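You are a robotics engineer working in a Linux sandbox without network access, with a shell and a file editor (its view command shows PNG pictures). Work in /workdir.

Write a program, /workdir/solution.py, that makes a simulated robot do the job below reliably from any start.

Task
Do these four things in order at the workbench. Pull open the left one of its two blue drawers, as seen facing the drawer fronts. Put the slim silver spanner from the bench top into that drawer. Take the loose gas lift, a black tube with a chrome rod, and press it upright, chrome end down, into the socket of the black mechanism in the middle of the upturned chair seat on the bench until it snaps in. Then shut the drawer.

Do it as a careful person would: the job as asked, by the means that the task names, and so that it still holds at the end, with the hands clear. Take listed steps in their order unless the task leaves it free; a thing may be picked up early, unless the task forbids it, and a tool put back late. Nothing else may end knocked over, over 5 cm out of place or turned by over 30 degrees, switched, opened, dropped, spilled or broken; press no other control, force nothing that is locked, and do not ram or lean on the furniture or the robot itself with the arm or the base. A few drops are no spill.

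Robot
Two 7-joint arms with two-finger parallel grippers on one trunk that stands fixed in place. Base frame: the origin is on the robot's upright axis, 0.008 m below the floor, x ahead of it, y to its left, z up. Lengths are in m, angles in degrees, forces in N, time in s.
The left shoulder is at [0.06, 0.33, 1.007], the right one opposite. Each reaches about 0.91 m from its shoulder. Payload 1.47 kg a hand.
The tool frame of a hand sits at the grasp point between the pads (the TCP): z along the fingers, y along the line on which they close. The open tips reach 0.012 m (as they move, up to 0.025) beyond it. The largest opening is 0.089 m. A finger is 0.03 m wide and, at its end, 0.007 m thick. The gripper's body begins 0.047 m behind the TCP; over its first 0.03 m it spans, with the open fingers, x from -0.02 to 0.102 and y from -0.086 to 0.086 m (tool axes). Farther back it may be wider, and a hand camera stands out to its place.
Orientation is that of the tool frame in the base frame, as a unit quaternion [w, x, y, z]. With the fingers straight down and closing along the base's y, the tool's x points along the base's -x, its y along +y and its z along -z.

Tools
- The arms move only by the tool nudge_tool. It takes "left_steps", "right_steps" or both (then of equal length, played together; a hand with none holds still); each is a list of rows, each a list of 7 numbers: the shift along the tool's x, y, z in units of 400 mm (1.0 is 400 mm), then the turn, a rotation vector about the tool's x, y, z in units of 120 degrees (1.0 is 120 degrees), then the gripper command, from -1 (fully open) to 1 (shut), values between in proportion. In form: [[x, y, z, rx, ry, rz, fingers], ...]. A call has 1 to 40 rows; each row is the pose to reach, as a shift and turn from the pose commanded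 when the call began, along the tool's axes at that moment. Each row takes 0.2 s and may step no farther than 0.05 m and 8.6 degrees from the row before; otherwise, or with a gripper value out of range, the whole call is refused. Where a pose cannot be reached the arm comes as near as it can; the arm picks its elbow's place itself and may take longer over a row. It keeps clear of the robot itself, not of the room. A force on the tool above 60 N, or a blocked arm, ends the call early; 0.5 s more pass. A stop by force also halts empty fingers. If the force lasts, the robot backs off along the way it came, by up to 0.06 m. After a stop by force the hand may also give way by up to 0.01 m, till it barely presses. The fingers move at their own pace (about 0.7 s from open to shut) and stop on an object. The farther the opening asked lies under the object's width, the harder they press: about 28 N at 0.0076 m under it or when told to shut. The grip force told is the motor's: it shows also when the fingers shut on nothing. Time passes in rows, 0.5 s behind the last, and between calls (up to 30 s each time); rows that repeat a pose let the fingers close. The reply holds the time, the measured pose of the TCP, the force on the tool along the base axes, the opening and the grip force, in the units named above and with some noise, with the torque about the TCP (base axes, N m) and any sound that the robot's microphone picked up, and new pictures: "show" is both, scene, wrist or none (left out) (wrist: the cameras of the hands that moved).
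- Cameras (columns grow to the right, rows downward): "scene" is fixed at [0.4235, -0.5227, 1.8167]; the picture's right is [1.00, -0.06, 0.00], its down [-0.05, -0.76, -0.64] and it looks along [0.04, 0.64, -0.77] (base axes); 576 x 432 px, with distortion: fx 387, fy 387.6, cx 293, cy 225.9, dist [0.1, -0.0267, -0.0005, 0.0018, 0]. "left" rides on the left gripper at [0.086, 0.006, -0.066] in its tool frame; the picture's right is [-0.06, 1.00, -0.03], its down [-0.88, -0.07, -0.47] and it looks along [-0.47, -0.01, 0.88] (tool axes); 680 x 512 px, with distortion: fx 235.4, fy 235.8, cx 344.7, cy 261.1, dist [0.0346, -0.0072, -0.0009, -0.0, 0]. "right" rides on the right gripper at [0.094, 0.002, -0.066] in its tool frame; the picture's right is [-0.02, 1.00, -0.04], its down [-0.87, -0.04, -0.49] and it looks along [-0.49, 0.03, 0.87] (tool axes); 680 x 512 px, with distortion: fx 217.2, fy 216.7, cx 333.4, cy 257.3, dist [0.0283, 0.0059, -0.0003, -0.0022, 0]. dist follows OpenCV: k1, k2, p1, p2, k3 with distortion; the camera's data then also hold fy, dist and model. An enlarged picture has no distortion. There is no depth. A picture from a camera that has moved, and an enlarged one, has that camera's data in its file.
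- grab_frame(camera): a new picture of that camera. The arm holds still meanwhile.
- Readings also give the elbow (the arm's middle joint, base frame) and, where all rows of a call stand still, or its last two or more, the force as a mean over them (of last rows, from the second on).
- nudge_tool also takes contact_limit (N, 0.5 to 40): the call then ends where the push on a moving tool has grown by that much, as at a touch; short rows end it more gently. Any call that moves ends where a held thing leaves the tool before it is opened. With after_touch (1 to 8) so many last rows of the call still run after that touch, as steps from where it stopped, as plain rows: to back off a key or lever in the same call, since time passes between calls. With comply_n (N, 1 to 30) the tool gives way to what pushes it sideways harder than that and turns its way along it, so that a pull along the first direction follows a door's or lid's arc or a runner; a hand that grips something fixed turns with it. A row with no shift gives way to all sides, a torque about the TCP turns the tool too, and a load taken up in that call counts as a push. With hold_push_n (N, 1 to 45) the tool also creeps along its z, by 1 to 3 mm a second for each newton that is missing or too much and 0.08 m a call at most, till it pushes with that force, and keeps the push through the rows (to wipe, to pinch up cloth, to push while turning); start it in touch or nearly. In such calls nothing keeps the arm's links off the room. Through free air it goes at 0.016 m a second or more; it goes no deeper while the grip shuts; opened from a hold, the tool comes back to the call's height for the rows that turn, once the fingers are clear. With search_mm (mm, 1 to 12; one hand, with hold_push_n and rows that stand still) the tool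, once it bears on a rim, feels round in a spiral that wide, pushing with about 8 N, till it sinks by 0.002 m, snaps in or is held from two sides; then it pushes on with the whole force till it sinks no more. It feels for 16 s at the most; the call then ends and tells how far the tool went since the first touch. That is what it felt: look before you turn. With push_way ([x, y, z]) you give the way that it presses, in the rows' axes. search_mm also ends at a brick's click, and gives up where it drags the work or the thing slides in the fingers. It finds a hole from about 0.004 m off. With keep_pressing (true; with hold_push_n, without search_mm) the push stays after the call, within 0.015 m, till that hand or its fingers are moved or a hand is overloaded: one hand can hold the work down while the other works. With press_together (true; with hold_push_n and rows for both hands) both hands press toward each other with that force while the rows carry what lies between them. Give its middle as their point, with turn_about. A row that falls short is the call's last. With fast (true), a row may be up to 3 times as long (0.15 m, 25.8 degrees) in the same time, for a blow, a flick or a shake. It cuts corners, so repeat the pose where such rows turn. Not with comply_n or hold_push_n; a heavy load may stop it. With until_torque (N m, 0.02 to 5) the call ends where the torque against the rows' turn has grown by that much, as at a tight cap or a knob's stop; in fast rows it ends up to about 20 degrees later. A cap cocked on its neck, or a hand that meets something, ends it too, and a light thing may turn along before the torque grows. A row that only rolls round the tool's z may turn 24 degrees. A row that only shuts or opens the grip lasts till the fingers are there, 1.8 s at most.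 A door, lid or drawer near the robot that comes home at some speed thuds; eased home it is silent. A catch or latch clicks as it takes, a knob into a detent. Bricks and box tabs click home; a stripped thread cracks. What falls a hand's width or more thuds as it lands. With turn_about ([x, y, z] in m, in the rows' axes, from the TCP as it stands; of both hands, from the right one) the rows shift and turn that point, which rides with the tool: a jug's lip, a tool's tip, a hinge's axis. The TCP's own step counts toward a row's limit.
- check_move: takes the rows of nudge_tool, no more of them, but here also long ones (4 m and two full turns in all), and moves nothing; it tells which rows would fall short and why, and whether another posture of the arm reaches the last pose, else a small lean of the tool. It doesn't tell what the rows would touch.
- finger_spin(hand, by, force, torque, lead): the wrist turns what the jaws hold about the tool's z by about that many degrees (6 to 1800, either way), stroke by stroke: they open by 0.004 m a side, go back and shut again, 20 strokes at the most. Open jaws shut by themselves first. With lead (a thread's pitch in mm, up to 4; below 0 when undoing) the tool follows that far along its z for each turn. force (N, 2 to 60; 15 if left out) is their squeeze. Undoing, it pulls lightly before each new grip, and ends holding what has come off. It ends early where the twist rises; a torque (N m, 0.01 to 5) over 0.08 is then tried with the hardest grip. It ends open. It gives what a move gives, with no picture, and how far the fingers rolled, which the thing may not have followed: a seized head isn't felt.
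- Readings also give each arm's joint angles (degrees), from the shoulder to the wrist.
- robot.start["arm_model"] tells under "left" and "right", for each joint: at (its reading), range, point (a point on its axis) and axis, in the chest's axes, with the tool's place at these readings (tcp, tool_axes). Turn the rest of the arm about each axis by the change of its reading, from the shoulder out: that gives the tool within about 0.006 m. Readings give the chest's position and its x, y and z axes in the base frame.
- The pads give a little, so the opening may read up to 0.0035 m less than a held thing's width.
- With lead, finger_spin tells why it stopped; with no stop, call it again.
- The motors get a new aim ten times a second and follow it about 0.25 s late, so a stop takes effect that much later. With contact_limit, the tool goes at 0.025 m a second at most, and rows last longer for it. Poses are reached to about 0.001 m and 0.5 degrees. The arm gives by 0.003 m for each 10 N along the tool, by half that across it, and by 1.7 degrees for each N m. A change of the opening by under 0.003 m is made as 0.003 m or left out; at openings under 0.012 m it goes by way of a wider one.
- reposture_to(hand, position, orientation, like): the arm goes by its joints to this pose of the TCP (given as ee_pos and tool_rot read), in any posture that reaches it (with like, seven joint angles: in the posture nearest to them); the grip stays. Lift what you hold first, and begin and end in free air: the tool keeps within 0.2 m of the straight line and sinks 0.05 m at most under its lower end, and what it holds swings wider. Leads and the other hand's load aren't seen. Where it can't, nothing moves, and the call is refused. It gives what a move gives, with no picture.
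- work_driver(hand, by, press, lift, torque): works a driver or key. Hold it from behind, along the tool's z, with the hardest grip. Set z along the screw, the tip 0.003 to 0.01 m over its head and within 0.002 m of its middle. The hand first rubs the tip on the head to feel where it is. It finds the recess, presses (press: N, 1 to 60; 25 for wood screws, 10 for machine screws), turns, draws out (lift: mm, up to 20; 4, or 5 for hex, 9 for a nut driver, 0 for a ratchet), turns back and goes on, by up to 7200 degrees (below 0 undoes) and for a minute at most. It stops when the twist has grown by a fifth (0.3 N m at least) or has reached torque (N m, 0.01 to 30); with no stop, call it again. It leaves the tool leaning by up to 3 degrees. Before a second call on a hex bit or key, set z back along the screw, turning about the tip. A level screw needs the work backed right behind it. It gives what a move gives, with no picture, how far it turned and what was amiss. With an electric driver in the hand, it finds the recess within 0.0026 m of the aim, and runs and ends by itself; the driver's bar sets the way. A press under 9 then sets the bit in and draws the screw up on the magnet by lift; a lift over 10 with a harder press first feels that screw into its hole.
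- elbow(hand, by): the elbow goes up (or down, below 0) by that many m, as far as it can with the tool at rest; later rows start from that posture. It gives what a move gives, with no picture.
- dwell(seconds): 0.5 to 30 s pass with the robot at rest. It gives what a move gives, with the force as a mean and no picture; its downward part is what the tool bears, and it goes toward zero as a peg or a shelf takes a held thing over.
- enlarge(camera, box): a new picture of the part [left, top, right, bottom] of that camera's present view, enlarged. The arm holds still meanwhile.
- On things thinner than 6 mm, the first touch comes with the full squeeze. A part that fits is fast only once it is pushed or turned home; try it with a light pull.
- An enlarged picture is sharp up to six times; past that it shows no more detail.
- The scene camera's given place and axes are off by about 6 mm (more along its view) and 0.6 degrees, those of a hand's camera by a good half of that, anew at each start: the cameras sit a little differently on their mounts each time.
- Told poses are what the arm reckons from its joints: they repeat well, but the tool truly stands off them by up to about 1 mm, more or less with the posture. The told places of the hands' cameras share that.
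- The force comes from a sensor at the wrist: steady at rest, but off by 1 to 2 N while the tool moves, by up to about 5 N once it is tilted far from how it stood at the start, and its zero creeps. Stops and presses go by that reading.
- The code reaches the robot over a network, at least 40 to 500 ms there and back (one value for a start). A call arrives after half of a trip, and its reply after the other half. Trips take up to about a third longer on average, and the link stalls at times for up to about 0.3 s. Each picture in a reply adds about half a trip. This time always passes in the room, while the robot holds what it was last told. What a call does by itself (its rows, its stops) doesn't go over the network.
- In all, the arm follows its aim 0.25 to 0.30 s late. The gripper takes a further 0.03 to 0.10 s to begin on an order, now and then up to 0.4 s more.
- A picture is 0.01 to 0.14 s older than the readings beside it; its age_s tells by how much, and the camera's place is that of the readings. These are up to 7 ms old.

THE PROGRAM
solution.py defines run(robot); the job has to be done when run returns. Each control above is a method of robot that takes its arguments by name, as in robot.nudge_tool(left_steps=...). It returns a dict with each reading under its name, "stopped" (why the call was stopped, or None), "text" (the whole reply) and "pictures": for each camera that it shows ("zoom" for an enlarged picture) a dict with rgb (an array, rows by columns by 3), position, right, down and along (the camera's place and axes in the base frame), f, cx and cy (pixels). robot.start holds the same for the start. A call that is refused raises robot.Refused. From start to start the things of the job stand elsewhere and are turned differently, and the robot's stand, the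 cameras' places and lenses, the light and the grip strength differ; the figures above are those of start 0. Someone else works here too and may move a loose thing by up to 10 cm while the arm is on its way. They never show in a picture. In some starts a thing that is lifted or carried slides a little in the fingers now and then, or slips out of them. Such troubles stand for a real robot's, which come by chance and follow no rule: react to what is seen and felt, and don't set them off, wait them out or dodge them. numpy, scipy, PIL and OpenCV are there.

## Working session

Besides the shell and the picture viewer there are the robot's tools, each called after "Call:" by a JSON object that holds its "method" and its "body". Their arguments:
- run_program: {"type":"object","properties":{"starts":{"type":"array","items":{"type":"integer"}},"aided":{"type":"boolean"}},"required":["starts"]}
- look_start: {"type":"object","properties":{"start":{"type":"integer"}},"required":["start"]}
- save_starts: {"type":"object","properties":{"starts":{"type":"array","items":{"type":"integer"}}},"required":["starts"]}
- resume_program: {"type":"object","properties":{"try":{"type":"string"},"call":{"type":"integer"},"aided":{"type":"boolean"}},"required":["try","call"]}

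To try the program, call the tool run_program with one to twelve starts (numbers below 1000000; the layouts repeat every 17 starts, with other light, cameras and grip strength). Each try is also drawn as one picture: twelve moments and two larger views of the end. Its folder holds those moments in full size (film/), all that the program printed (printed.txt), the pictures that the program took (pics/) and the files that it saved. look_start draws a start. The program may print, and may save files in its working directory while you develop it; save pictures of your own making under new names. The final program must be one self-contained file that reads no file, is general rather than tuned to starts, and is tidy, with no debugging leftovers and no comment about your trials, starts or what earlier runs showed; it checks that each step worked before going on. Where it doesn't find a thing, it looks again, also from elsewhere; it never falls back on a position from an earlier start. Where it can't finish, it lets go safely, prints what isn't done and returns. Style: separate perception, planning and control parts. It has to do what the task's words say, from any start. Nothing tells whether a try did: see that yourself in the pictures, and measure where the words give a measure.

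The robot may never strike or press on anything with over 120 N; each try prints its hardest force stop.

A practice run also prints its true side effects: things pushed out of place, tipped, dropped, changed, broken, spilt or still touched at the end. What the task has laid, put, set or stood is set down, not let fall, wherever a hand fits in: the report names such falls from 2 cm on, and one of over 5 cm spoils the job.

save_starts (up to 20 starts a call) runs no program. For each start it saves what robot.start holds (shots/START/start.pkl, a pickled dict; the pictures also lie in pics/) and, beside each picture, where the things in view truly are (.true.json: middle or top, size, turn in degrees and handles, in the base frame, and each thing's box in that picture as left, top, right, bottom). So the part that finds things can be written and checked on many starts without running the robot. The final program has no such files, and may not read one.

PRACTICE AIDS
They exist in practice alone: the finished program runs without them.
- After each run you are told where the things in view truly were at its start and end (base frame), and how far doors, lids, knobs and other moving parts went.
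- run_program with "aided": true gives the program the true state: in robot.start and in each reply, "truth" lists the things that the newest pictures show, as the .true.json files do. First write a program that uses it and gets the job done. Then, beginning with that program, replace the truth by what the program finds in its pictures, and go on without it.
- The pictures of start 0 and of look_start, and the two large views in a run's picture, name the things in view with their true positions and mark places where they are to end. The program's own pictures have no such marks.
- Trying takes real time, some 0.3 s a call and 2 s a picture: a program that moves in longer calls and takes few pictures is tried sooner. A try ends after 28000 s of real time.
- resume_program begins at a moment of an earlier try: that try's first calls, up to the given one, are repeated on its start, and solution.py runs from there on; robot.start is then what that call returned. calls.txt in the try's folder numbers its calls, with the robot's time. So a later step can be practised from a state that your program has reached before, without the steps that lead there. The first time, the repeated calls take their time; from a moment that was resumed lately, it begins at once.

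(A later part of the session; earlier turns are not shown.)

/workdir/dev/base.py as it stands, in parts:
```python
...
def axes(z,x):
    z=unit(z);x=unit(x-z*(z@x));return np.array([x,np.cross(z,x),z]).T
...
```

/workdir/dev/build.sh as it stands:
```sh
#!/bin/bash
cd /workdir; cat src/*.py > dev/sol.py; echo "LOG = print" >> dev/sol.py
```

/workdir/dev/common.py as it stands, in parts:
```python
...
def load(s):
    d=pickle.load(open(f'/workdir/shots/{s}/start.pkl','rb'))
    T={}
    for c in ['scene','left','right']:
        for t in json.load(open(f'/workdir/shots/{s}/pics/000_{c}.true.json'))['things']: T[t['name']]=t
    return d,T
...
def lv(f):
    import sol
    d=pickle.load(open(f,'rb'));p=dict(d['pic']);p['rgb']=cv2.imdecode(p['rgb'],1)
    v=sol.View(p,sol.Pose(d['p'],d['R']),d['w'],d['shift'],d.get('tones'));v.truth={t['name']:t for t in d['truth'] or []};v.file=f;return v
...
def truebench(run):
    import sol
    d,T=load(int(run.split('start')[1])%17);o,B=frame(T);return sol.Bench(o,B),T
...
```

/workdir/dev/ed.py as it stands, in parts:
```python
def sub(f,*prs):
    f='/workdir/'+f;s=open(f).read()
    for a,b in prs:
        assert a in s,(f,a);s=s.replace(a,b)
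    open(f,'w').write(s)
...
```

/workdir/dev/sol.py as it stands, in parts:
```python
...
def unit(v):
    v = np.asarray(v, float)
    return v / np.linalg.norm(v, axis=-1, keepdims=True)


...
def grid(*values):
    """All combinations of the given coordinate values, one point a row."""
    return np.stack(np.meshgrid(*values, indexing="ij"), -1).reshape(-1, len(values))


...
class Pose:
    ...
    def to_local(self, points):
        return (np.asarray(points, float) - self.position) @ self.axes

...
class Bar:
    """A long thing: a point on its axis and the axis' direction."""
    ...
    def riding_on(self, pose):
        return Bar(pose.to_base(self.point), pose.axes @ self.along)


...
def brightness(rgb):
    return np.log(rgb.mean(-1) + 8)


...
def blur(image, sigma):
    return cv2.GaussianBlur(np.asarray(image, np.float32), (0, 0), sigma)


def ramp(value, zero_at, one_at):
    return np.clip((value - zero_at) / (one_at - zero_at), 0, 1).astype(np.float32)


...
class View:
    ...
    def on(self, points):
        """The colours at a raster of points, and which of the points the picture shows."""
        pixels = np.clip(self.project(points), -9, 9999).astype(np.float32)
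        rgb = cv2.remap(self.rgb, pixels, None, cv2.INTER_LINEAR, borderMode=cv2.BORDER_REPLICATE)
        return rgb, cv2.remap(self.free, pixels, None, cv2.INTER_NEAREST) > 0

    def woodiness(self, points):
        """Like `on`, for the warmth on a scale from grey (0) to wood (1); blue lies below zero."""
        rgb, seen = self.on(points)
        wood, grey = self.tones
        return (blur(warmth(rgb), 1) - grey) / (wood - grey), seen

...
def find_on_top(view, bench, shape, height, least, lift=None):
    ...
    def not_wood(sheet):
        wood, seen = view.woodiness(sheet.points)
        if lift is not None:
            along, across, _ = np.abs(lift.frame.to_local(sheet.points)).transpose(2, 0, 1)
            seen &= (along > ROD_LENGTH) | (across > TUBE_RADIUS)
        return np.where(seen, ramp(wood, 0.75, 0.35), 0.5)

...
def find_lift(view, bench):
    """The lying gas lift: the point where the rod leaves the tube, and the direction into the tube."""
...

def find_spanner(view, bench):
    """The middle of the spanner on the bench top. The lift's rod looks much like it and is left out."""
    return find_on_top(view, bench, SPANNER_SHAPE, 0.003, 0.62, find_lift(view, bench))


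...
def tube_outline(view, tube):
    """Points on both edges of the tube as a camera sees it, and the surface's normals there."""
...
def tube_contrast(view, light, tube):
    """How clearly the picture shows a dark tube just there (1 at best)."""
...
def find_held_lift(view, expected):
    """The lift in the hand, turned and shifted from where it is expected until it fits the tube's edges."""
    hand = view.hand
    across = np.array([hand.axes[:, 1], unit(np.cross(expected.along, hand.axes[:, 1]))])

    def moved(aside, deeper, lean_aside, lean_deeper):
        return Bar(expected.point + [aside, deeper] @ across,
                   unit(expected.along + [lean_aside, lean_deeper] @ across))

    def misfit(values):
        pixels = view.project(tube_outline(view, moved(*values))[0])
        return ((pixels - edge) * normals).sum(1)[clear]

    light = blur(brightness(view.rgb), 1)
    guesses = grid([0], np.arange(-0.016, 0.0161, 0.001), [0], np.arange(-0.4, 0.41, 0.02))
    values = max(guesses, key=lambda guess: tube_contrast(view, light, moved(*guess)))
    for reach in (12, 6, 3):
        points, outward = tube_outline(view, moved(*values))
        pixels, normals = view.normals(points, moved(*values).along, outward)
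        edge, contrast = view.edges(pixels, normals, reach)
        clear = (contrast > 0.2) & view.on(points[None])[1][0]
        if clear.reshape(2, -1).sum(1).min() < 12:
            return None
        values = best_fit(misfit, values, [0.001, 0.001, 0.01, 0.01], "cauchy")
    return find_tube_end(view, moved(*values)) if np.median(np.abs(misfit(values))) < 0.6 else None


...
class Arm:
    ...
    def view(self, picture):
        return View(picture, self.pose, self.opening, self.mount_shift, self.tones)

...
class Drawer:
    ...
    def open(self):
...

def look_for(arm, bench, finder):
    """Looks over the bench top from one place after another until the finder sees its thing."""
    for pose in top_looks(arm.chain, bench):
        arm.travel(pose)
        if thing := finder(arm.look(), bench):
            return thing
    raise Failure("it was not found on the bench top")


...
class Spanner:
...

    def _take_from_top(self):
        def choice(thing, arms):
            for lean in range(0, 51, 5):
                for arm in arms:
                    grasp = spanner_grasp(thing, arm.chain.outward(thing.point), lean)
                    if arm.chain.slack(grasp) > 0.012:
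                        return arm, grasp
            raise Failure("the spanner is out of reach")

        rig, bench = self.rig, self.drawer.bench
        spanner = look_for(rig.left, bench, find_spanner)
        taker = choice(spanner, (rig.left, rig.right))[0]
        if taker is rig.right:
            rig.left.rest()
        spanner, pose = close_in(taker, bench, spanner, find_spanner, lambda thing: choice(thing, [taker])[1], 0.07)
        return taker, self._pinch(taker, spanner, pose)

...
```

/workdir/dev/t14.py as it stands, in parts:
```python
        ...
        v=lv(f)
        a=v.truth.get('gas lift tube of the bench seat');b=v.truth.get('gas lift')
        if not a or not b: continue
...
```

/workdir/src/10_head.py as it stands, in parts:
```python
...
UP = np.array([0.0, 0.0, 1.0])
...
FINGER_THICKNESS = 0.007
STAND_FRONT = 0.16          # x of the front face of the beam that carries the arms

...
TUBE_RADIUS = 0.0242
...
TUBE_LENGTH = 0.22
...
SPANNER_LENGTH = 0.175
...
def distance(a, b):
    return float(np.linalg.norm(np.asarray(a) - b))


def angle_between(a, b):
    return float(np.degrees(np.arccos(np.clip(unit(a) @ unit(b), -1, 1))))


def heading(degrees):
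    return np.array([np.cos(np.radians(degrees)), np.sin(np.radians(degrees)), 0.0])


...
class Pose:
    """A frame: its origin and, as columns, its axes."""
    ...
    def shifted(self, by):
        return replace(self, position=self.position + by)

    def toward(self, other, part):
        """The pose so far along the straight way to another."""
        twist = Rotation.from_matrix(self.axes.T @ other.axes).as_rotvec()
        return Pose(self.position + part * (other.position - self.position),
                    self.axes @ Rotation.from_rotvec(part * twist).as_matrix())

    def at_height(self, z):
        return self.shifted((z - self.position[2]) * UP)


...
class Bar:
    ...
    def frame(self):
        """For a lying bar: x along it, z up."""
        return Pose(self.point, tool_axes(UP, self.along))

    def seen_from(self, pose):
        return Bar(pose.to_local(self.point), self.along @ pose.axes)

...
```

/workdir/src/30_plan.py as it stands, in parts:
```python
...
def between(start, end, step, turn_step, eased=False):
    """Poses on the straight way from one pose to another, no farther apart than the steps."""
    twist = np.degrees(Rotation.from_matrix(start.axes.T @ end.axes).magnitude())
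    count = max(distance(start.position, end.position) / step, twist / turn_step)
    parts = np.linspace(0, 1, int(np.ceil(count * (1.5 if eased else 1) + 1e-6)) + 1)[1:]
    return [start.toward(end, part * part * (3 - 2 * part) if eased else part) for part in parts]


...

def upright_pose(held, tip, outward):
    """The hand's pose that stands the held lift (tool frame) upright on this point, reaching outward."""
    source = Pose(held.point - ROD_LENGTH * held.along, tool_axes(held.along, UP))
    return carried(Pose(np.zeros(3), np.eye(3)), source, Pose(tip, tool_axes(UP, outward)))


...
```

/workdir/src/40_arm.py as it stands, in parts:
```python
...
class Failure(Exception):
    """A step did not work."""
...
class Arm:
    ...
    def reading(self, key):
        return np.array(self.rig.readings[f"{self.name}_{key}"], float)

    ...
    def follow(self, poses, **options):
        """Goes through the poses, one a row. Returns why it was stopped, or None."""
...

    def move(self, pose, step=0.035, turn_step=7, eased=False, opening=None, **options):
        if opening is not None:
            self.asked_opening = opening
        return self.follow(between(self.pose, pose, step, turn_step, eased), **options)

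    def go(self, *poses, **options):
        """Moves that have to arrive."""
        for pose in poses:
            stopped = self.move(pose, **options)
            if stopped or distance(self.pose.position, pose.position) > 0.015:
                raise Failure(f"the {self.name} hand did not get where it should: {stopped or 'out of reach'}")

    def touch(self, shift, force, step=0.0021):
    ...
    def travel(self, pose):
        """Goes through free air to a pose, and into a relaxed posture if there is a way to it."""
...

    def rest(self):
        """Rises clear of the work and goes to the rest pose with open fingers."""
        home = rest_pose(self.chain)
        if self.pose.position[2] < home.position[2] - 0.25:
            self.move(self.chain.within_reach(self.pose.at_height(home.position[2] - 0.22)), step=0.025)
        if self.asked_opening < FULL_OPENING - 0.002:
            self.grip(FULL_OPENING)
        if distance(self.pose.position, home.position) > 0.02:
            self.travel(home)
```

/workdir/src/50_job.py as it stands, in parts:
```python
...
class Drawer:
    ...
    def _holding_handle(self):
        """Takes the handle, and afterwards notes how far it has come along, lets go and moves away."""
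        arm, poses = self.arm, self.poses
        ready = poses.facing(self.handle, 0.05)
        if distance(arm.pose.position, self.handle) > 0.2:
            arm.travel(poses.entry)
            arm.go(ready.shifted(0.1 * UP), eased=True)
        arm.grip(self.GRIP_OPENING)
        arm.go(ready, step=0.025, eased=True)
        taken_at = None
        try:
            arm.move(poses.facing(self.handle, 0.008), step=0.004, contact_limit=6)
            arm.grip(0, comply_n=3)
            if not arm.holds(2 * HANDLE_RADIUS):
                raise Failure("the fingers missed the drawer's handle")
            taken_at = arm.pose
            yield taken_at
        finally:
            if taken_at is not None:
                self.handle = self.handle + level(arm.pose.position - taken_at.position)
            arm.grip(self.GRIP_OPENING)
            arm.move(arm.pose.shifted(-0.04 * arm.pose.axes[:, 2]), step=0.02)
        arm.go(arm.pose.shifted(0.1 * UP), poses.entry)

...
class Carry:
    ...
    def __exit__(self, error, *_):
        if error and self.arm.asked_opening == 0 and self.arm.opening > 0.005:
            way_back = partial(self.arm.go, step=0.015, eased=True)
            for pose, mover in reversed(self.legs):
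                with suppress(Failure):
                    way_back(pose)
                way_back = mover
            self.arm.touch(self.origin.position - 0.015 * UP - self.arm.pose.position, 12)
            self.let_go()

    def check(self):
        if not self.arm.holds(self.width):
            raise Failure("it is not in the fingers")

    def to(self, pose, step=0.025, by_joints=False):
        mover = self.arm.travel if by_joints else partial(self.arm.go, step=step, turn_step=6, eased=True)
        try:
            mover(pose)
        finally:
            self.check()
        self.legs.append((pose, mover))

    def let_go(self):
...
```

View /workdir/dev/v.png

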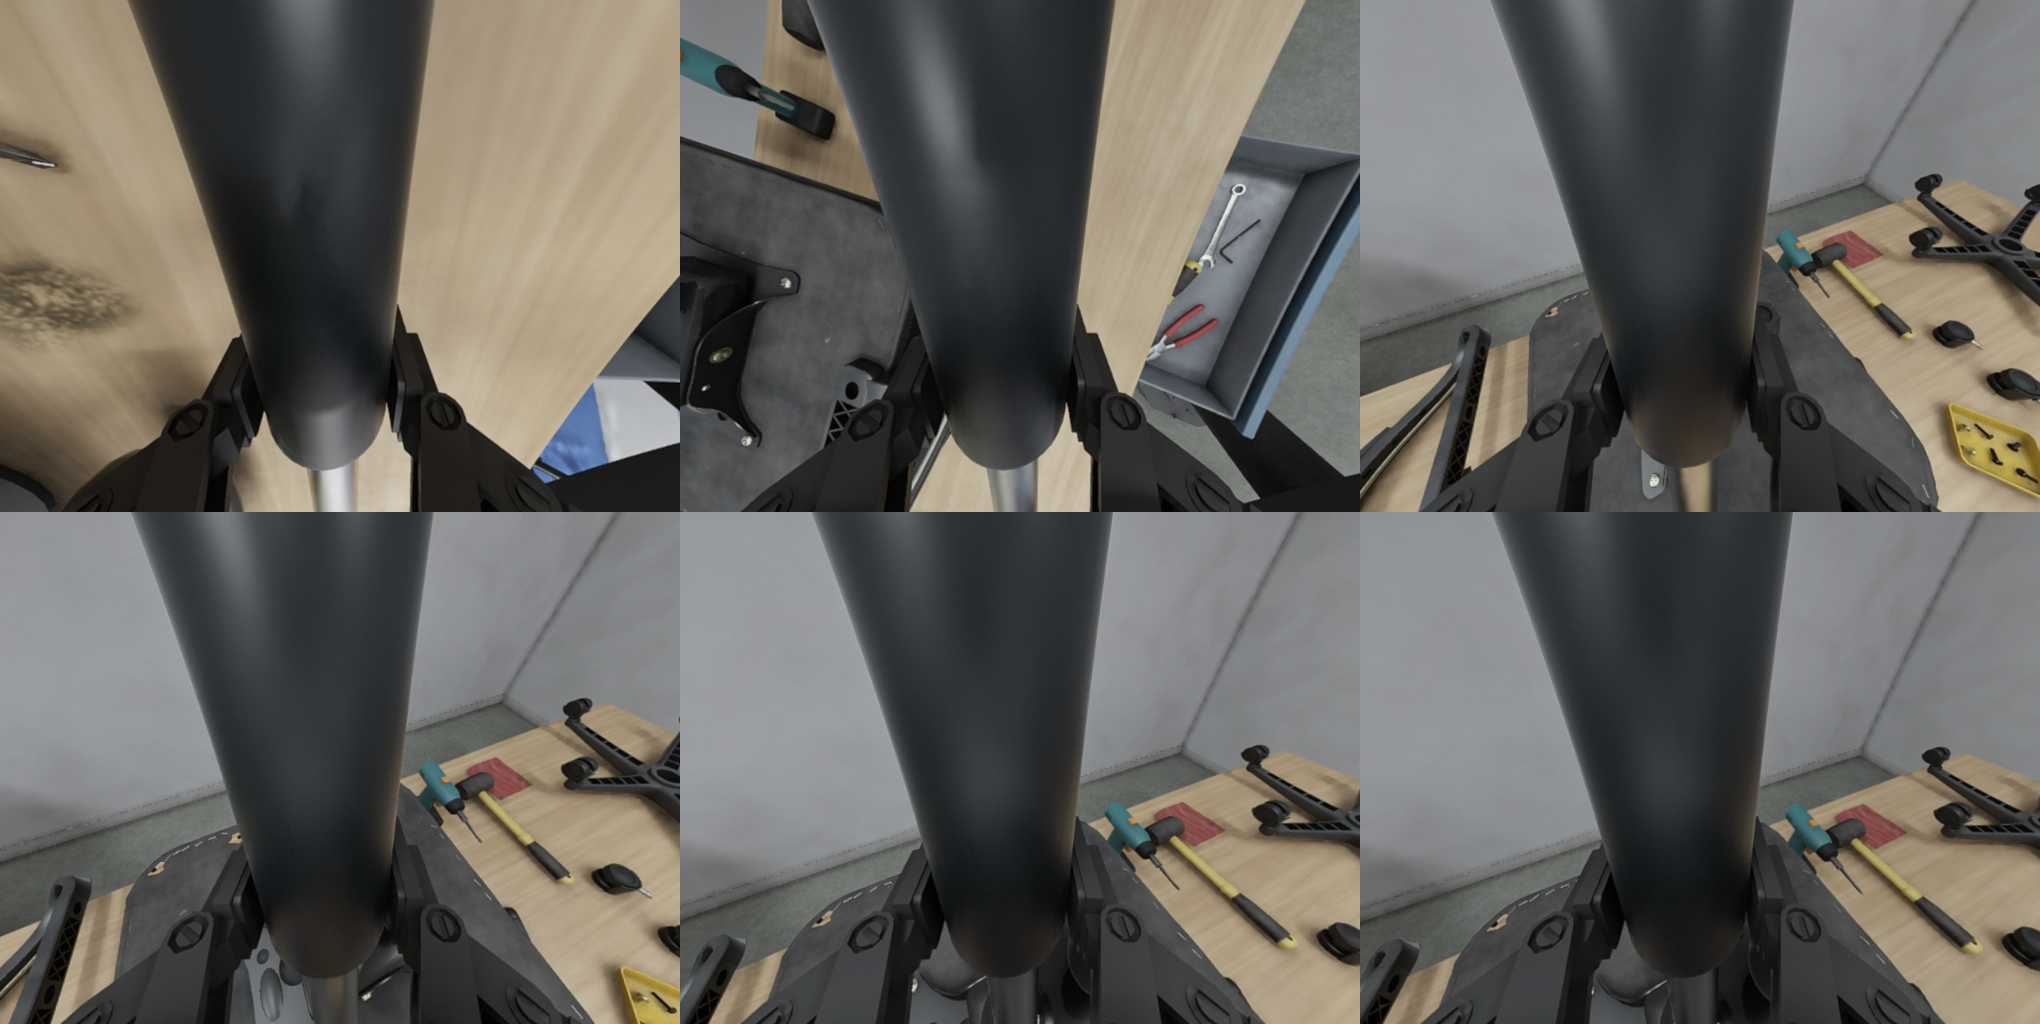

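```bash
cd /workdir/dev && cat > t21.py <<'E'
from common import *
import sol,sys
from sol import *
r='/workdir/runs/017_start46'
fs=sorted(glob.glob(r+'/v*upright*.pkl'))[:6]
ims=[]
for f in fs:
    v=lv(f);e=Bar(np.array([-.0164,0.0003,.001]),unit([1,.005,-.003])).riding_on(v.hand)
    across = np.array([v.hand.axes[:, 1], unit(np.cross(e.along, v.hand.axes[:, 1]))])
    mv=lambda a,d,la,ld:Bar(e.point+[a,d]@across,unit(e.along+[la,ld]@across))
    light = blur(brightness(v.rgb), 1)
    g = grid([0], np.arange(-0.016, 0.0161, 0.001), [0], np.arange(-0.4, 0.41, 0.02))
    s=np.array([tube_contrast(v,light,mv(*x)) for x in g])
    near=np.abs(g[:,3])<.1
    b=g[s.argmax()]
    print(b,s.max().round(2),g[near][s[near].argmax()],s[near].max().round(2),v.on(tube_outline(v,mv(*b))[0][None])[1].sum(),v.on(tube_outline(v,e)[0][None])[1].sum(),v.hand.to_local(v.position))
E
OMP_NUM_THREADS=1 python t21.py
```

```text
[0. 0. 0. 0.] 0.97 [0. 0. 0. 0.] 0.97 57 57 [ 0.087   0.0089 -0.0619]
[ 0.     0.004  0.    -0.02 ] 0.82 [ 0.     0.004  0.    -0.02 ] 0.82 58 57 [ 0.0869  0.0086 -0.0612]
[ 0.    -0.004  0.    -0.34 ] 0.95 [0.    0.004 0.    0.   ] 0.73 58 57 [ 0.0873  0.01   -0.0616]
[ 0.     0.003  0.    -0.02 ] 0.91 [ 0.     0.003  0.    -0.02 ] 0.91 59 57 [ 0.0874  0.0089 -0.0622]
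[0.    0.004 0.    0.   ] 0.96 [0.    0.004 0.    0.   ] 0.96 56 55 [ 0.0851  0.0089 -0.0599]
[ 0.    -0.002  0.    -0.38 ] 0.99 [0.    0.002 0.    0.   ] 0.95 34 57 [ 0.0868  0.0087 -0.0615]
```

```bash
cd /workdir/dev && cat > t23.py <<'E'
from common import *
import sys
for r in sorted(sum([glob.glob('/workdir/runs/'+a) for a in sys.argv[1:]],[])):
    last={};out=[]
    for f in sorted(glob.glob(r+'/v*.pkl')):
        for t in pickle.load(open(f,'rb'))['truth'] or []:
            if 'centre' not in t or 'drawer' in t['name'] or 'tube of' in t['name']: continue
            c=np.array(t['centre']);k=t['name']
            if k in last and np.linalg.norm(c-last[k])>.012 and abs(c[2]-last[k][2])<.01 and c[2]<.85: out.append((os.path.basename(f)[1:14],k,(c-last[k])[:2].round(3).tolist()))
            last[k]=c
    print(r[-11:],out[:5])
E
python t23.py '01[3-7]_*'
```

```text
/013_start0 []
/014_start0 []
/015_start0 [('009_l_look_fr', 'long screw', [0.01, 0.034]), ('009_l_look_fr', 'long screw', [0.022, -0.061]), ('009_l_look_fr', 'long screw', [0.018, 0.038]), ('020_l_look_fr', 'long screw', [-0.01, -0.034]), ('020_l_look_fr', 'long screw', [0.05, 0.011])]
015_start11 [('005_r__look_a', 'short screw', [0.025, 0.022]), ('005_r__look_a', 'long screw', [0.02, -0.034]), ('005_r__look_a', 'long screw', [0.001, 0.063]), ('008_l_look_fo', 'short screw', [-0.025, -0.022]), ('009_l_look_fr', 'short screw', [0.025, 0.022])]
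/015_start2 [('005_r__look_a', 'long screw', [0.019, 0.034]), ('005_r__look_a', 'long screw', [0.021, -0.045]), ('005_r__look_a', 'long screw', [0.014, 0.041]), ('005_r__look_a', 'short screw', [0.03, -0.011]), ('008_l_look_fo', 'long screw', [-0.054, -0.03])]
/015_start5 [('005_r__look_a', 'short screw', [-0.005, 0.033]), ('005_r__look_a', 'long screw', [-0.013, 0.033]), ('005_r__look_a', 'long screw', [0.054, -0.035]), ('005_r__look_a', 'long screw', [-0.009, 0.041]), ('008_l_look_fo', 'short screw', [0.005, -0.033])]
016_start34 [('009_l_look_fr', 'long screw', [0.01, 0.034]), ('009_l_look_fr', 'long screw', [0.022, -0.061]), ('009_l_look_fr', 'long screw', [0.018, 0.038]), ('020_l_look_fr', 'long screw', [-0.01, -0.034]), ('020_l_look_fr', 'long screw', [0.05, 0.011])]
016_start37 [('028_l_look_fo', 'short screw', [0.023, 0.023]), ('028_l_look_fo', 'long screw', [0.023, -0.033]), ('028_l_look_fo', 'long screw', [-0.006, 0.063]), ('028_l_look_fo', 'long screw', [0.032, -0.031]), ('030_l_look_fo', 'parts tray', [-0.649, 0.666])]
016_start38 [('029_l__look_a', 'spanner', [0.166, 0.178])]
016_start40 [('005_l__look_a', 'short screw', [0.01, 0.033]), ('010_l_look_fr', 'short screw', [-0.01, -0.033]), ('010_l_look_fr', 'short screw', [0.01, 0.033]), ('010_l_look_fr', 'long screw', [0.002, 0.036]), ('010_l_look_fr', 'long screw', [0.033, -0.054])]
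016_start41 [('006_l__look_a', 'tape measure', [-0.179, -0.15]), ('007_l__look_a', 'gas lift', [0.045, 0.051]), ('007_l__look_a', 'castor', [0.1, 0.067]), ('008_l__look_a', 'gas lift', [0.014, -0.002]), ('008_l__look_a', 'castor', [-0.1, -0.067])]
016_start45 [('005_l__look_a', 'short screw', [0.025, 0.022]), ('005_l__look_a', 'long screw', [0.02, -0.034]), ('005_l__look_a', 'long screw', [0.001, 0.063]), ('005_l__look_a', 'long screw', [0.029, -0.033]), ('006_l__look_a', 'tape measure', [-0.164, -0.141])]
016_start46 [('005_l__look_a', 'long screw', [0.014, 0.036]), ('005_l__look_a', 'long screw', [0.028, -0.041]), ('005_l__look_a', 'long screw', [0.008, 0.043]), ('005_l__look_a', 'short screw', [0.033, -0.006])]
016_start48 [('005_l__look_a', 'long screw', [0.011, -0.036]), ('009_r_look_fr', 'long screw', [-0.011, 0.036]), ('009_r_look_fr', 'long screw', [0.011, -0.036]), ('009_r_look_fr', 'short screw', [0.028, 0.014]), ('009_r_look_fr', 'long screw', [0.015, 0.059])]
017_start37 [('010_l__look_i', 'spanner', [-0.015, -0.048])]
017_start41 [('007_l_look_fo', 'short screw', [0.014, 0.03]), ('018_l_look_fo', 'short screw', [0.014, 0.03])]
017_start43 [('008_l_look_fr', 'long screw', [0.012, 0.062]), ('008_l_look_fr', 'long screw', [0.022, -0.039]), ('009_l__look_i', 'spanner', [-0.012, -0.011]), ('011_l_look_fr', 'long screw', [-0.034, -0.023]), ('011_l_look_fr', 'long screw', [0.012, 0.062])]
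017_start46 [('008_r_look_fr', 'long screw', [0.014, 0.036]), ('008_r_look_fr', 'long screw', [0.028, -0.041]), ('008_r_look_fr', 'long screw', [0.008, 0.043]), ('008_r_look_fr', 'short screw', [0.033, -0.006]), ('011_r_look_fr', 'long screw', [-0.05, -0.038])]
017_start48 [('008_r_look_fr', 'long screw', [0.011, -0.036]), ('008_r_look_fr', 'short screw', [0.028, 0.014]), ('008_r_look_fr', 'long screw', [0.015, 0.059]), ('008_r_look_fr', 'long screw', [0.02, -0.038]), ('019_l_look_fr', 'long screw', [0.011, -0.036])]
017_start50 [('009_l_look_fr', 'short screw', [0.022, 0.025]), ('010_l_look_fr', 'short screw', [-0.022, -0.025]), ('010_l_look_fr', 'short screw', [0.022, 0.025]), ('014_l_look_fr', 'short screw', [0.022, 0.025]), ('019_l_look_fr', 'short screw', [0.022, 0.025])]
```

```bash
cd /workdir/dev && sed -i "s/if 'centre' not in t or .*continue/if t['name'] not in ('spanner','gas lift'): continue/" t23.py && python t23.py '0*_*' | grep -v '\[\]'; cat ../src/22_bench.py ../src/25_seat.py ../src/26_socket.py; sed -n 60,200p ../src/10_head.py
```

```text
/015_start0 [('029_r__look_a', 'spanner', [0.167, 0.132])]
015_start11 [('029_r__look_a', 'spanner', [0.163, 0.14])]
/015_start2 [('029_r__look_a', 'spanner', [0.194, 0.164])]
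/015_start5 [('029_r__look_a', 'spanner', [0.165, 0.205])]
016_start34 [('029_l__look_a', 'spanner', [0.183, 0.144])]
016_start38 [('029_l__look_a', 'spanner', [0.166, 0.178])]
016_start40 [('030_l__look_a', 'spanner', [0.187, 0.149])]
016_start41 [('007_l__look_a', 'gas lift', [0.045, 0.051]), ('008_l__look_a', 'gas lift', [0.014, -0.002]), ('010_l__look_a', 'gas lift', [0.053, -0.018])]
016_start45 [('029_l__look_a', 'spanner', [0.164, 0.141])]
016_start48 [('010_l__look_i', 'spanner', [-0.024, -0.023]), ('044_l__look_a', 'spanner', [0.171, 0.174])]
017_start37 [('010_l__look_i', 'spanner', [-0.015, -0.048])]
017_start43 [('009_l__look_i', 'spanner', [-0.012, -0.011])]
def find_top_height(views):
    """The height at which the cameras agree best about the wooden top and the flat things on it."""
    heights, scores = np.arange(0.55, 0.95, 0.005), []
    for z in heights:
        sheet = Sheet(z * UP, heading(0), heading(90), (0.2, 1.2), (-0.7, 0.9), 0.006)
        details = []
        for view in views:
            rgb, seen = view.on(sheet.points)
            light = brightness(rgb)
            detail = blur(light, 1) - blur(light, 3)
            wooden = blur(seen & (warmth(rgb) > np.mean(view.tones)), 5) > 0.55
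            details.append(np.tanh(detail / 0.05) * (wooden & (blur(seen, 3) > 0.97)))
        scores.append(sum((a * b).sum() for i, a in enumerate(details) for b in details[:i]))
    return heights[np.argmax(ndimage.gaussian_filter1d(np.array(scores), 1))]


def find_bench(views):
    """The bench's frame, roughly: the top's height, and its front edge as the cameras outline it."""
    top = find_top_height(views)
    sheet = Sheet(top * UP, heading(0), heading(90), (0.2, 1.2), (-0.7, 0.9), 0.003)
    votes, looks = 0, 0
    for view in views:
        wood, seen = view.woodiness(sheet.points)
        votes, looks = votes + ramp(wood, 0.3, 0.7) * seen, looks + seen
    wooden = (2 * votes - 1.6 * looks)[looks > 0]
    points = sheet.points[looks > 0]
    offsets = np.arange(-1.5, 1.5, sheet.cell)
    step = np.repeat([1.0, -1.0], 15)

    def best_edge(angles):
        sums = [np.histogram(points @ heading(a), offsets, weights=wooden)[0] for a in angles]
        score = np.array([np.convolve(s, step, "same") for s in sums]) * (offsets[:-1] > 0.2)
        row, column = peak(score)
        return angles[row], offsets[column], score.max() * sheet.cell / 15

    angle = best_edge(np.arange(-90, 90, 2.0))[0]
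    angle, offset, strength = best_edge(angle + np.arange(-3, 3, 0.2))
    return Bench.facing(offset * heading(angle) + top * UP, heading(angle)) if strength > 1 else None


def blue_fronts(view, sheet):
    """The mask of the blue drawer fronts on an upright sheet."""
    wood, seen = view.woodiness(sheet.points)
    return opened(seen & (wood < -0.45), int(0.012 / sheet.cell), int(0.04 / sheet.cell))


def find_left_drawer(view, bench):
    """The middle of the leftmost blue drawer front, roughly."""
    sheet = Sheet(bench.to_base([0, 0.015, 0]), bench.right, UP, (-1, 1.2), (-0.2, 0), 0.004)
    blue = blue_fronts(view, sheet)
    columns = np.flatnonzero(opened(blue.any(0)[None], 1, int(0.12 / sheet.cell)))
    if not len(columns):
        return None
    return bench.to_base([sheet.a[0, columns[0]] + DRAWER_WIDTH / 2, 0.015, sheet.b[blue].mean()])


def sight_handle(view, bench, near):
    """Where the line of sight to the middle of the handle's bar meets the upright plane through `near`."""
    sheet = Sheet(near, bench.right, UP, (-0.2, 0.2), (-0.12, 0.12), 0.001)
    wood, seen = view.woodiness(sheet.points)
    blue = np.percentile(wood[seen], 10) if seen.any() else 0
    if blue > -0.4:
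        return None
    _, forward, down = bench.to_local(near) - bench.to_local(view.position)
    half = HANDLE_RADIUS * np.hypot(forward, down) / forward
    ends = np.linspace(-0.47, 0.47, 6) * HANDLE_LENGTH
    shape = [(first, last, 0.8 * half, 1.1 * half, 2 * half) for first, last in zip(ends, ends[1:])]
    light = brightness(view.on(sheet.points)[0])
    steel = ramp(light - np.median(light[seen & (wood < blue)]), 0.1, 0.6) * ramp(wood, 0.8, 0.4)
    up = sheet.stencil(HANDLE_LENGTH / 2)[1]
    blue_above = correlate(ramp(wood, 0.25 * blue, 0.6 * blue), share((up > 1.3 * half) & (up < 3 * half)))
    score = match_shape(np.where(seen, steel, 0.5), sheet, shape, 0) * blue_above
    LOG('   handle score', score.max().round(2), score[np.abs(sheet.b - sheet.b[peak(score)]) > 0.015].max().round(2))
    return sheet.points[peak(score)] if score.max() > 0.35 else None


def find_handle(views, bench, near):
    """The middle of the handle's bar, from views at different heights."""
    sighted = [sight_handle(view, bench, near) for view in views]
    if any(point is None for point in sighted):
        return None
    sights = [unit(point - view.position) for point, view in zip(sighted, views)]
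    planes = [unit(np.cross(sight, bench.right)) for sight in sights] + [0.01 * np.cross(sights[0], UP)]
    offsets = [plane @ point for plane, point in zip(planes, sighted + sighted[:1])]
    return np.linalg.lstsq(np.array(planes), offsets, rcond=None)[0]


def refine_bench(view, bench, handle):
    """The bench's frame with its origin over the handle, from a view from just under the top's level."""
    edge = level(handle) + TOP_SETBACK * bench.inward + bench.top * UP
    sheet = Sheet(edge, bench.right, UP, (-0.1, 0.1), (-0.04, 0.05), 0.0005)
    wood, seen = view.woodiness(sheet.points)
    profile = np.median(ramp(wood, 0.2, 0.8) * seen, axis=1)
    fall = -ndimage.gaussian_filter1d(profile, 3, order=1) * ndimage.minimum_filter1d(seen.mean(1) > 0.6, 15)
    rise = sheet.b[np.argmax(fall), 0] if fall.max() > 0.04 else 0.0
    return Bench.facing(edge + rise * UP, bench.inward)


def find_gap(view, bench, shut_handle):
    """How far the open drawer stands out, from above: its front is a blue strip with a dark slit behind it."""
    sheet = Sheet(shut_handle + bench.axes @ FRONT_OFFSET, bench.right, bench.inward, (-0.2, 0.2), (-0.38, 0), 0.001)
    wood, seen = view.woodiness(sheet.points)
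    blue = ndimage.uniform_filter1d(np.median(-wood * seen, axis=1), 20)
    near_strip = np.abs(sheet.b[:, 0] - sheet.b[np.argmax(blue), 0]) < 0.02
    light = np.median(brightness(view.on(sheet.points)[0]), axis=1)
    fall = -ndimage.gaussian_filter1d(light, 2, order=1) * near_strip
    gap = -sheet.b[np.argmax(fall), 0]
    LOG('   gap score', fall.max().round(3), gap, blue.max().round(2))
    return gap if blue.max() > 0.5 and fall.max() > 0.04 and gap > 0.05 else None


def floor_sheet(drawer):
    return Sheet(drawer.position, *drawer.axes.T[:2], (-TUB_WIDTH / 2, TUB_WIDTH / 2), (0, 0.3), 0.0025)


def find_clutter(view, drawer):
    """A sheet on the open drawer's floor, and the mask of what lies on it."""
    sheet = floor_sheet(drawer)
    rgb = blur(view.on(sheet.points)[0], 0.7)
    floor = cv2.medianBlur(rgb.astype(np.uint8), 35).astype(np.float32)
    return sheet, ramp(np.abs(np.log((rgb + 8) / (floor + 8))).max(-1), 0.14, 0.26)


def find_seat(views, bench):
    """The middle of the seat's upper face, roughly: the big square over the bench that is dark in all views."""
    best = (0.45, None)
    for height in np.arange(0.06, 0.36, 0.02):
        sheet = Sheet(bench.to_base([0, 0, height]), bench.right, bench.inward, (-1, 1.2), (-0.1, 1.2), 0.01)
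        dark, looks = 0, 0
        for view in views:
            rgb, seen = view.on(sheet.points)
            light = rgb.mean(-1) / np.percentile(view.rgb[::4, ::4].mean(-1), 85)
            dark, looks = dark + ramp(light, 0.7, 0.5) * seen, looks + seen
        ring = np.max(np.abs(sheet.stencil(SEAT_WIDTH / 2 + 0.1)), 0)
        inside, outside = (correlate(dark, share(part)) / (correlate(looks, share(part)) + 0.1)
                           for part in (ring < SEAT_WIDTH / 2, ring >= SEAT_WIDTH / 2))
        score = (inside - 0.7 * outside) * (sheet.b > 0.15)
        if score.max() > best[0]:
            best = (score.max(), sheet.points[peak(score)])
    return best[1]


def hole_contrast(view, sheet, radius):
    """For each place on a level sheet, how much darker a disc there is than its rim."""
    rgb, seen = view.on(sheet.points)
    light = np.minimum(brightness(rgb), np.median(brightness(view.rgb[::8, ::8])))
    beyond = np.hypot(*sheet.stencil(radius + 0.004)) - radius
    template = share((beyond > 0) & (beyond < 0.003)) - share((beyond < 0) & (beyond > -10 * sheet.cell))
    return correlate(light, template) * (correlate(seen, share(beyond < 0.003)) > 0.99)


def find_socket(views, seat):
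    """The middle of the socket's mouth, roughly: the black disc that all views show over the seat's middle."""
    best = (0.3, None)
    for height in np.arange(-0.03, 0.15, 0.003):
        sheet = Sheet.around(seat + height * UP, 0.13, 0.0015)
        score = np.min([hole_contrast(view, sheet, SOCKET_RADIUS) for view in views], 0)
        if score.max() > best[0]:
            best = (score.max(), sheet.points[peak(score)])
    return best[1]


def fit_socket(views, rough):
    """The middle of the socket's mouth, where the lines of sight meet; the nearer views count for more."""
    sheet = Sheet.around(rough, 0.04, 0.00025)
    rows, values = [], []
    for view in views:
        score = np.max([hole_contrast(view, sheet, SOCKET_RADIUS * k) for k in np.arange(0.9, 1.11, 0.02)], 0)
        if score.max() < 0.3:
            return None
        sight = unit(sheet.points[peak(score)] - view.position)
        rows.append((np.eye(3) - np.outer(sight, sight)) / distance(view.hand.position, rough))
        values.append(rows[-1] @ view.position)
    return np.linalg.lstsq(np.vstack(rows), np.concatenate(values), rcond=None)[0]



def distance(a, b):
    return float(np.linalg.norm(np.asarray(a) - b))


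def angle_between(a, b):
    return float(np.degrees(np.arccos(np.clip(unit(a) @ unit(b), -1, 1))))


def heading(degrees):
    return np.array([np.cos(np.radians(degrees)), np.sin(np.radians(degrees)), 0.0])


def turn(axis, degrees):
    return Rotation.from_rotvec(unit(axis) * np.radians(degrees)).as_matrix()


def tool_axes(z, x):
    """The rotation whose third axis is z and whose first axis is as near to x as it can be."""
    z = unit(z)
    x = unit(x - z * (z @ x))
    return np.column_stack([x, np.cross(z, x), z])


def span(a, b, count):
    return np.linspace(np.asarray(a, float), np.asarray(b, float), count)


def grid(*values):
    """All combinations of the given coordinate values, one point a row."""
    return np.stack(np.meshgrid(*values, indexing="ij"), -1).reshape(-1, len(values))


def tip_reach(opening):
    """How far the fingertips stand beyond the TCP: the fingers swing on 55 mm links."""
    return np.sqrt(0.055 ** 2 - (opening / 2 - 0.009) ** 2) - 0.030


@dataclass(frozen=True)
class Pose:
    """A frame: its origin and, as columns, its axes."""
    position: np.ndarray
    axes: np.ndarray

    def to_base(self, points):
        return np.asarray(points, float) @ self.axes.T + self.position

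    def to_local(self, points):
        return (np.asarray(points, float) - self.position) @ self.axes

    def shifted(self, by):
        return replace(self, position=self.position + by)

    def toward(self, other, part):
        """The pose so far along the straight way to another."""
        twist = Rotation.from_matrix(self.axes.T @ other.axes).as_rotvec()
        return Pose(self.position + part * (other.position - self.position),
                    self.axes @ Rotation.from_rotvec(part * twist).as_matrix())

    def at_height(self, z):
        return self.shifted((z - self.position[2]) * UP)


class Bench(Pose):
    """A frame on the top's front edge: x to the right as seen facing the drawers, y inward, z up."""

    @classmethod
    def facing(cls, point, inward):
        return cls(np.asarray(point, float), np.column_stack([np.cross(inward, UP), inward, UP]))

    @property
    def right(self):
        return self.axes[:, 0]

    @property
    def inward(self):
        return self.axes[:, 1]

    @property
    def top(self):
        return self.position[2]


@dataclass(frozen=True)
class Bar:
    """A long thing: a point on its axis and the axis' direction."""
    point: np.ndarray
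    along: np.ndarray

    @property
    def frame(self):
        """For a lying bar: x along it, z up."""
        return Pose(self.point, tool_axes(UP, self.along))

    def seen_from(self, pose):
        return Bar(pose.to_local(self.point), self.along @ pose.axes)

    def riding_on(self, pose):
        return Bar(pose.to_base(self.point), pose.axes @ self.along)
```

```bash
cd /workdir/dev && cat ed.py && python - <<'E'
from ed import *
sub('src/24_things.py',
('''        wood, seen = view.woodiness(sheet.points)
        if lift is not None:''','''        wood, seen = view.woodiness(sheet.points)
        nearby = ndimage.grey_closing(blur(wood, 0.003 / sheet.cell), int(0.08 / sheet.cell))   # glare pales it
        if lift is not None:'''),
('ramp(wood, 0.75, 0.35), 0.5)','ramp(wood / np.clip(nearby, 0.35, 1), 0.75, 0.35), 0.5)'),
('def find_spanner(view, bench):','def find_spanner(view, bench, lift):'),
('0.003, 0.62, find_lift(view, bench))','0.003, 0.62, lift)'),
('''    light = blur(brightness(view.rgb), 1)
    guesses = grid([0], np.arange(-0.016, 0.0161, 0.001), [0], np.arange(-0.4, 0.41, 0.02))
    values = max(guesses, key''','''    def clears_gripper(values):
        tube = moved(*values).seen_from(hand)
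        return (tube.point + TUBE_LENGTH / 2 * tube.along)[2] > TUBE_RADIUS - GRIPPER_BACK

    light = blur(brightness(view.rgb), 1)
    guesses = grid([0], np.arange(-0.016, 0.0161, 0.001), [0], np.arange(-0.4, 0.41, 0.02))
    values = max(filter(clears_gripper, guesses), key'''))
sub('src/10_head.py',('STAND_FRONT = 0.16 ','GRIPPER_BACK = 0.047        # from the TCP to the gripper\'s body\nSTAND_FRONT = 0.16 '))
E
bash build.sh; cat > t24.py <<'E'
from common import *
import sol,sys
from sol import *
from multiprocessing import Pool
def one(r):
    sc=[];sol.LOG=lambda *a:sc.append(float(a[2]))
    b,T=truebench(r);out=r[-11:];lift=None
    for f in sorted(glob.glob(r+'/v*_take*.pkl'))[:7]:
        v=lv(f);T.update(v.truth)
        a=unit(np.subtract(T['gas lift tube of the bench seat']['centre'],T['gas lift']['centre']));g=T['gas lift']['centre']+(.166-.0985)*a
        def err(x,p,d): return '%.2f'%sc[-1]+(' None' if x is None else '(%.0f %.0f %.0f)'%((x.point-p)@d*1e3,(x.point-p)@np.cross(UP,d)*1e3,(angle_between(x.along,d)+90)%180-90))
        if 'from_top' in f:
            if 'look_for' in f:
                lift=find_lift(v,b) or lift;out+=' | L'+err(lift,g,a)
            out+=' S'+err(find_spanner(v,b,lift),np.array(T['spanner']['centre']),heading(T['spanner']['yaw']))
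        else: out+=' l'+err(find_lift(v,b),g,a)
    return out
rs=sorted(sum([glob.glob('/workdir/runs/'+a) for a in sys.argv[1:]],[]))
with Pool(2) as p:
    for o in p.imap(one,rs): print(o)
E
OMP_NUM_THREADS=1 python t24.py '01[5-7]_*'
```

```text
def sub(f,*prs):
    f='/workdir/'+f;s=open(f).read()
    for a,b in prs:
        assert a in s,(f,a);s=s.replace(a,b)
    open(f,'w').write(s)
def cut(f,a,b,new):
    f='/workdir/'+f;s=open(f).read();i=s.index(a);j=s.index(b,i) if b else len(s)
    open(f,'w').write(s[:i]+new+s[j:])
/015_start0 | L0.98(6 2 0) S0.98(-1 -1 1) S0.99(-6 -0 1) l0.98(6 2 0) l0.96(7 0 0)
015_start11 | L0.96(5 1 1) S0.99(-5 -0 1) S1.00(-8 -0 1) l0.99(6 2 1) l0.97(5 0 1)
/015_start2 | L0.97(6 1 0) S0.96(-5 -1 0) S0.95(-3 -1 1) l0.98(7 1 0) l0.97(5 -1 0)
/015_start5 | L0.98(7 2 0) S0.99(-1 -1 1) S0.95(-1 -1 0) l0.98(7 2 0) l0.96(6 0 0)
016_start34 | L0.99(7 -1 0) S0.98(-4 -1 1) S1.00(-5 -0 1) l0.99(7 0 0) l0.98(4 -2 0)
016_start37 | L0.95(8 2 0) S0.95(-0 -3 0) S0.92(-3 -1 2) l0.97(8 3 0) l0.95(7 1 0) l0.97(9 2 1) l0.95(7 -1 1) l0.47 None
016_start38 | L0.98(6 1 0) S0.99(-3 -0 1) S1.00(-7 -0 1) l0.97(6 1 0) l0.97(6 -1 0)
016_start40 | L0.98(7 -1 0) S0.96(-10 -1 1) S0.95(-5 -0 1) l0.98(7 -1 0) l0.98(6 -0 0)
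016_start41
016_start45 | L0.94(7 0 1) S1.00(-5 -2 1) S1.00(-9 -1 1) l0.98(7 1 1) l0.96(7 -2 1)
016_start46
016_start48 | L0.89(5 0 1) S0.98(-5 1 1) S0.95(-3 1 0) | L0.98(4 -0 0) S0.76(14 1 0) S0.74(1 1 0) l0.98(5 -0 0) l0.97(5 -2 0) l0.98(5 -0 0)
017_start37 | L0.95(8 2 0) S0.96(-1 -3 0) S0.90(-1 -1 2) l0.97(8 2 0) l0.95(7 0 0) l0.96(10 1 0) l0.95(7 -1 1)
017_start41 | L0.99(7 1 0) S0.99(-4 0 1) S1.00(-8 -1 1) l0.99(7 1 0) l0.97(6 0 0)
017_start43 | L0.98(8 1 0) S0.99(-4 -2 0) S0.99(-4 -1 1) | L0.98(7 1 0) S0.95(4 -1 1) S0.90(1 0 1) l0.98(7 1 0) l0.96(7 -0 0)
017_start46 | L0.98(7 -1 0) S1.00(-8 -1 0) S1.00(-9 -1 1) | L0.98(7 -0 0) S1.00(-8 -1 1) S1.00(-7 -1 1) l0.99(7 -0 0) l0.98(5 -0 0) l0.99(7 -1 0)
017_start48 | L0.93(6 0 1) S0.98(-5 1 1) S0.95(-3 1 0) l0.98(5 -1 0) l0.97(5 -2 0)
017_start50 | L0.99(6 0 0) S0.99(-2 -1 0) | L0.56(6 0 0) S0.55 None S0.55 None S0.50 None | L0.97(6 -0 0) S0.99(-3 -1 1) | L0.56(6 -0 0) S0.51 None S0.50 None
```

```bash
cd /workdir/dev && python - <<'E'
from ed import *
sub('src/10_head.py',('STAND_FRONT = 0.16 ','ELBOW_STRAIGHT = 23         # the fourth joint\'s reading at full stretch\nSTAND_FRONT = 0.16 '))
sub('src/40_arm.py',
('''    def move(self, pose, step=0.035, turn_step=7, eased=False, opening=None, **options):
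        if opening is not None:
            self.asked_opening = opening
        return self.follow(between(self.pose, pose, step, turn_step, eased), **options)

    def go(self, *poses, **options):
        """Moves that have to arrive."""
        for pose in poses:
            stopped = self.move(pose, **options)
            if stopped or distance(self.pose.position, pose.position) > 0.015:
                raise Failure(f"the {self.name} hand did not get where it should: {stopped or 'out of reach'}")
''','''    def move(self, *way, step=0.035, turn_step=7, eased=False, opening=None, **options):
        """Goes straight from one pose of the way to the next. Returns why it was stopped, or None."""
        if opening is not None:
            self.asked_opening = opening
        legs = zip((self.pose, *way), way)
        return self.follow([pose for leg in legs for pose in between(*leg, step, turn_step, eased)], **options)

    def go(self, *way, **options):
        """A move that has to arrive."""
        stopped = self.move(*way, **options)
        if stopped or distance(self.pose.position, way[-1].position) > 0.015:
            raise Failure(f"the {self.name} hand did not get where it should: {stopped or 'out of reach'}")
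'''),
('''    def rest(self):''','''    def unlock_elbow(self):
        """Brings an elbow that has gone through its straight back, since the arm cannot follow rows from there."""
        if self.reading("joint angles")[3] < ELBOW_STRAIGHT:
            self.travel(self.pose)

    def rest(self):'''))
sub('src/30_plan.py',
('''def upright_pose(''','''def spanner_ways(hand, spanner, place, bench, lift):
    """Ways from the grasp to just over the place, in two parts: low over the top, then down into the drawer.

    The first way turns the spanner wholly over the top, where a slip does no harm; the others ask less reach.
    """
    inside = bench.to_local(spanner.point)[1]
    forward = spanner.along * np.sign(-inside * (spanner.along @ bench.inward))
    drawn = hand.shifted(0.02 * (inside > 0) * forward + 0.003 * UP)     # from under the lift's round side
    to_edge = -max(inside - 0.045, 0) * bench.inward
    gap = np.linalg.norm(np.maximum(np.abs(lift.frame.to_local(spanner.point + to_edge)[:2]) - [TUBE_LENGTH, 0], 0))
    rise = bench.top - spanner.point[2] + 0.02 + 2 * TUBE_RADIUS * (gap < SPANNER_LENGTH / 2 + 2 * TUBE_RADIUS)
    turning = hand.shifted(to_edge + rise * UP)
    for part in (1, 0.7, 0.4, 0):
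        yield ([drawn, turning, Pose(turning.position, hand.toward(place, part).axes)],
               [place.at_height(turning.position[2]), place.shifted(0.035 * UP)])


def upright_pose('''))
sub('src/50_job.py',
('arm.go(arm.pose.shifted(0.1 * UP), poses.entry)','arm.go(arm.pose.shifted(0.1 * UP), poses.entry, eased=True)'),
('''            way_back = partial(self.arm.go, step=0.015, eased=True)
            for pose, mover in reversed(self.legs):
                with suppress(Failure):
                    way_back(pose)
                way_back = mover
''','''            for pose, mover in reversed(self.legs[1:]):
                with suppress(Failure):
                    mover(pose)
'''),
('''    def to(self, pose, step=0.025, by_joints=False):
        mover = self.arm.travel if by_joints else partial(self.arm.go, step=step, turn_step=6, eased=True)
        try:
            mover(pose)
        finally:
            self.check()
        self.legs.append((pose, mover))
''','''    def to(self, *way, step=0.025, by_joints=False):
        mover = self.arm.travel if by_joints else partial(self.arm.go, step=step, turn_step=8, eased=True)
        self.legs += [(pose, mover) for pose in (self.arm.pose, *way[:-1])]
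        try:
            mover(*way)
        finally:
            self.check()
'''))
E
grep -n 'arm.go(\|self.go(\|\.move(' ../src/*.py | cut -c1-170
```

```text
../src/40_arm.py:80:        self.go(pose, eased=True)
../src/40_arm.py:113:        stopped = self.move(*way, **options)
../src/40_arm.py:119:        return bool(self.move(self.pose.shifted(shift), step=step, contact_limit=force))
../src/40_arm.py:127:        return self.move(self.pose, opening=opening, **options)
../src/40_arm.py:147:        self.go(pose)
../src/40_arm.py:158:            self.move(self.chain.within_reach(self.pose.at_height(home.position[2] - 0.22)), step=0.025)
../src/50_job.py:72:            arm.go(ready.shifted(0.1 * UP), eased=True)
../src/50_job.py:74:        arm.go(ready, step=0.025, eased=True)
../src/50_job.py:77:            arm.move(poses.facing(self.handle, 0.008), step=0.004, contact_limit=6)
../src/50_job.py:87:            arm.move(arm.pose.shifted(-0.04 * arm.pose.axes[:, 2]), step=0.02)
../src/50_job.py:88:        arm.go(arm.pose.shifted(0.1 * UP), poses.entry, eased=True)
../src/50_job.py:97:            arm.move(start.shifted((self.gap - self.poses.pull) * inward), step=0.012, eased=True, comply_n=5)
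../src/50_job.py:110:            arm.move(home.shifted(-0.012 * inward), step=0.012, eased=True, comply_n=5)
../src/50_job.py:190:        arm.go(grasp.shifted(0.055 * UP), step=0.02, opening=0.036)
../src/50_job.py:191:        if not (arm.move(grasp.shifted(0.012 * UP), step=0.005, contact_limit=5) or arm.touch(-0.03 * UP, 4)):
../src/50_job.py:194:        arm.go(arm.pose.shifted(0.001 * UP))
../src/50_job.py:242:            arm.move(place.shifted(0.03 * UP), step=0.005, contact_limit=6)
../src/50_job.py:248:            arm.move(arm.pose.shifted(0.001 * UP))
../src/50_job.py:285:            arm.go(poses[0].shifted(0.15 * (UP - self.outward)))
../src/50_job.py:301:        arm.go(grasp.shifted(0.05 * UP))
../src/50_job.py:302:        arm.go(grasp, step=0.005, contact_limit=5)
../src/50_job.py:329:                arm.move(self._upright_on(spot + height * UP), step=0.005, contact_limit=12)
../src/50_job.py:336:            arm.move(arm.pose.shifted((max(depth, 0) + 0.018) * UP), step=0.01)
../src/50_job.py:362:        arm.move(arm.pose.shifted(-0.15 * self.outward), step=0.02, eased=True)
../src/50_job.py:363:        arm.move(arm.pose.shifted(0.05 * UP - 0.15 * self.outward))
```

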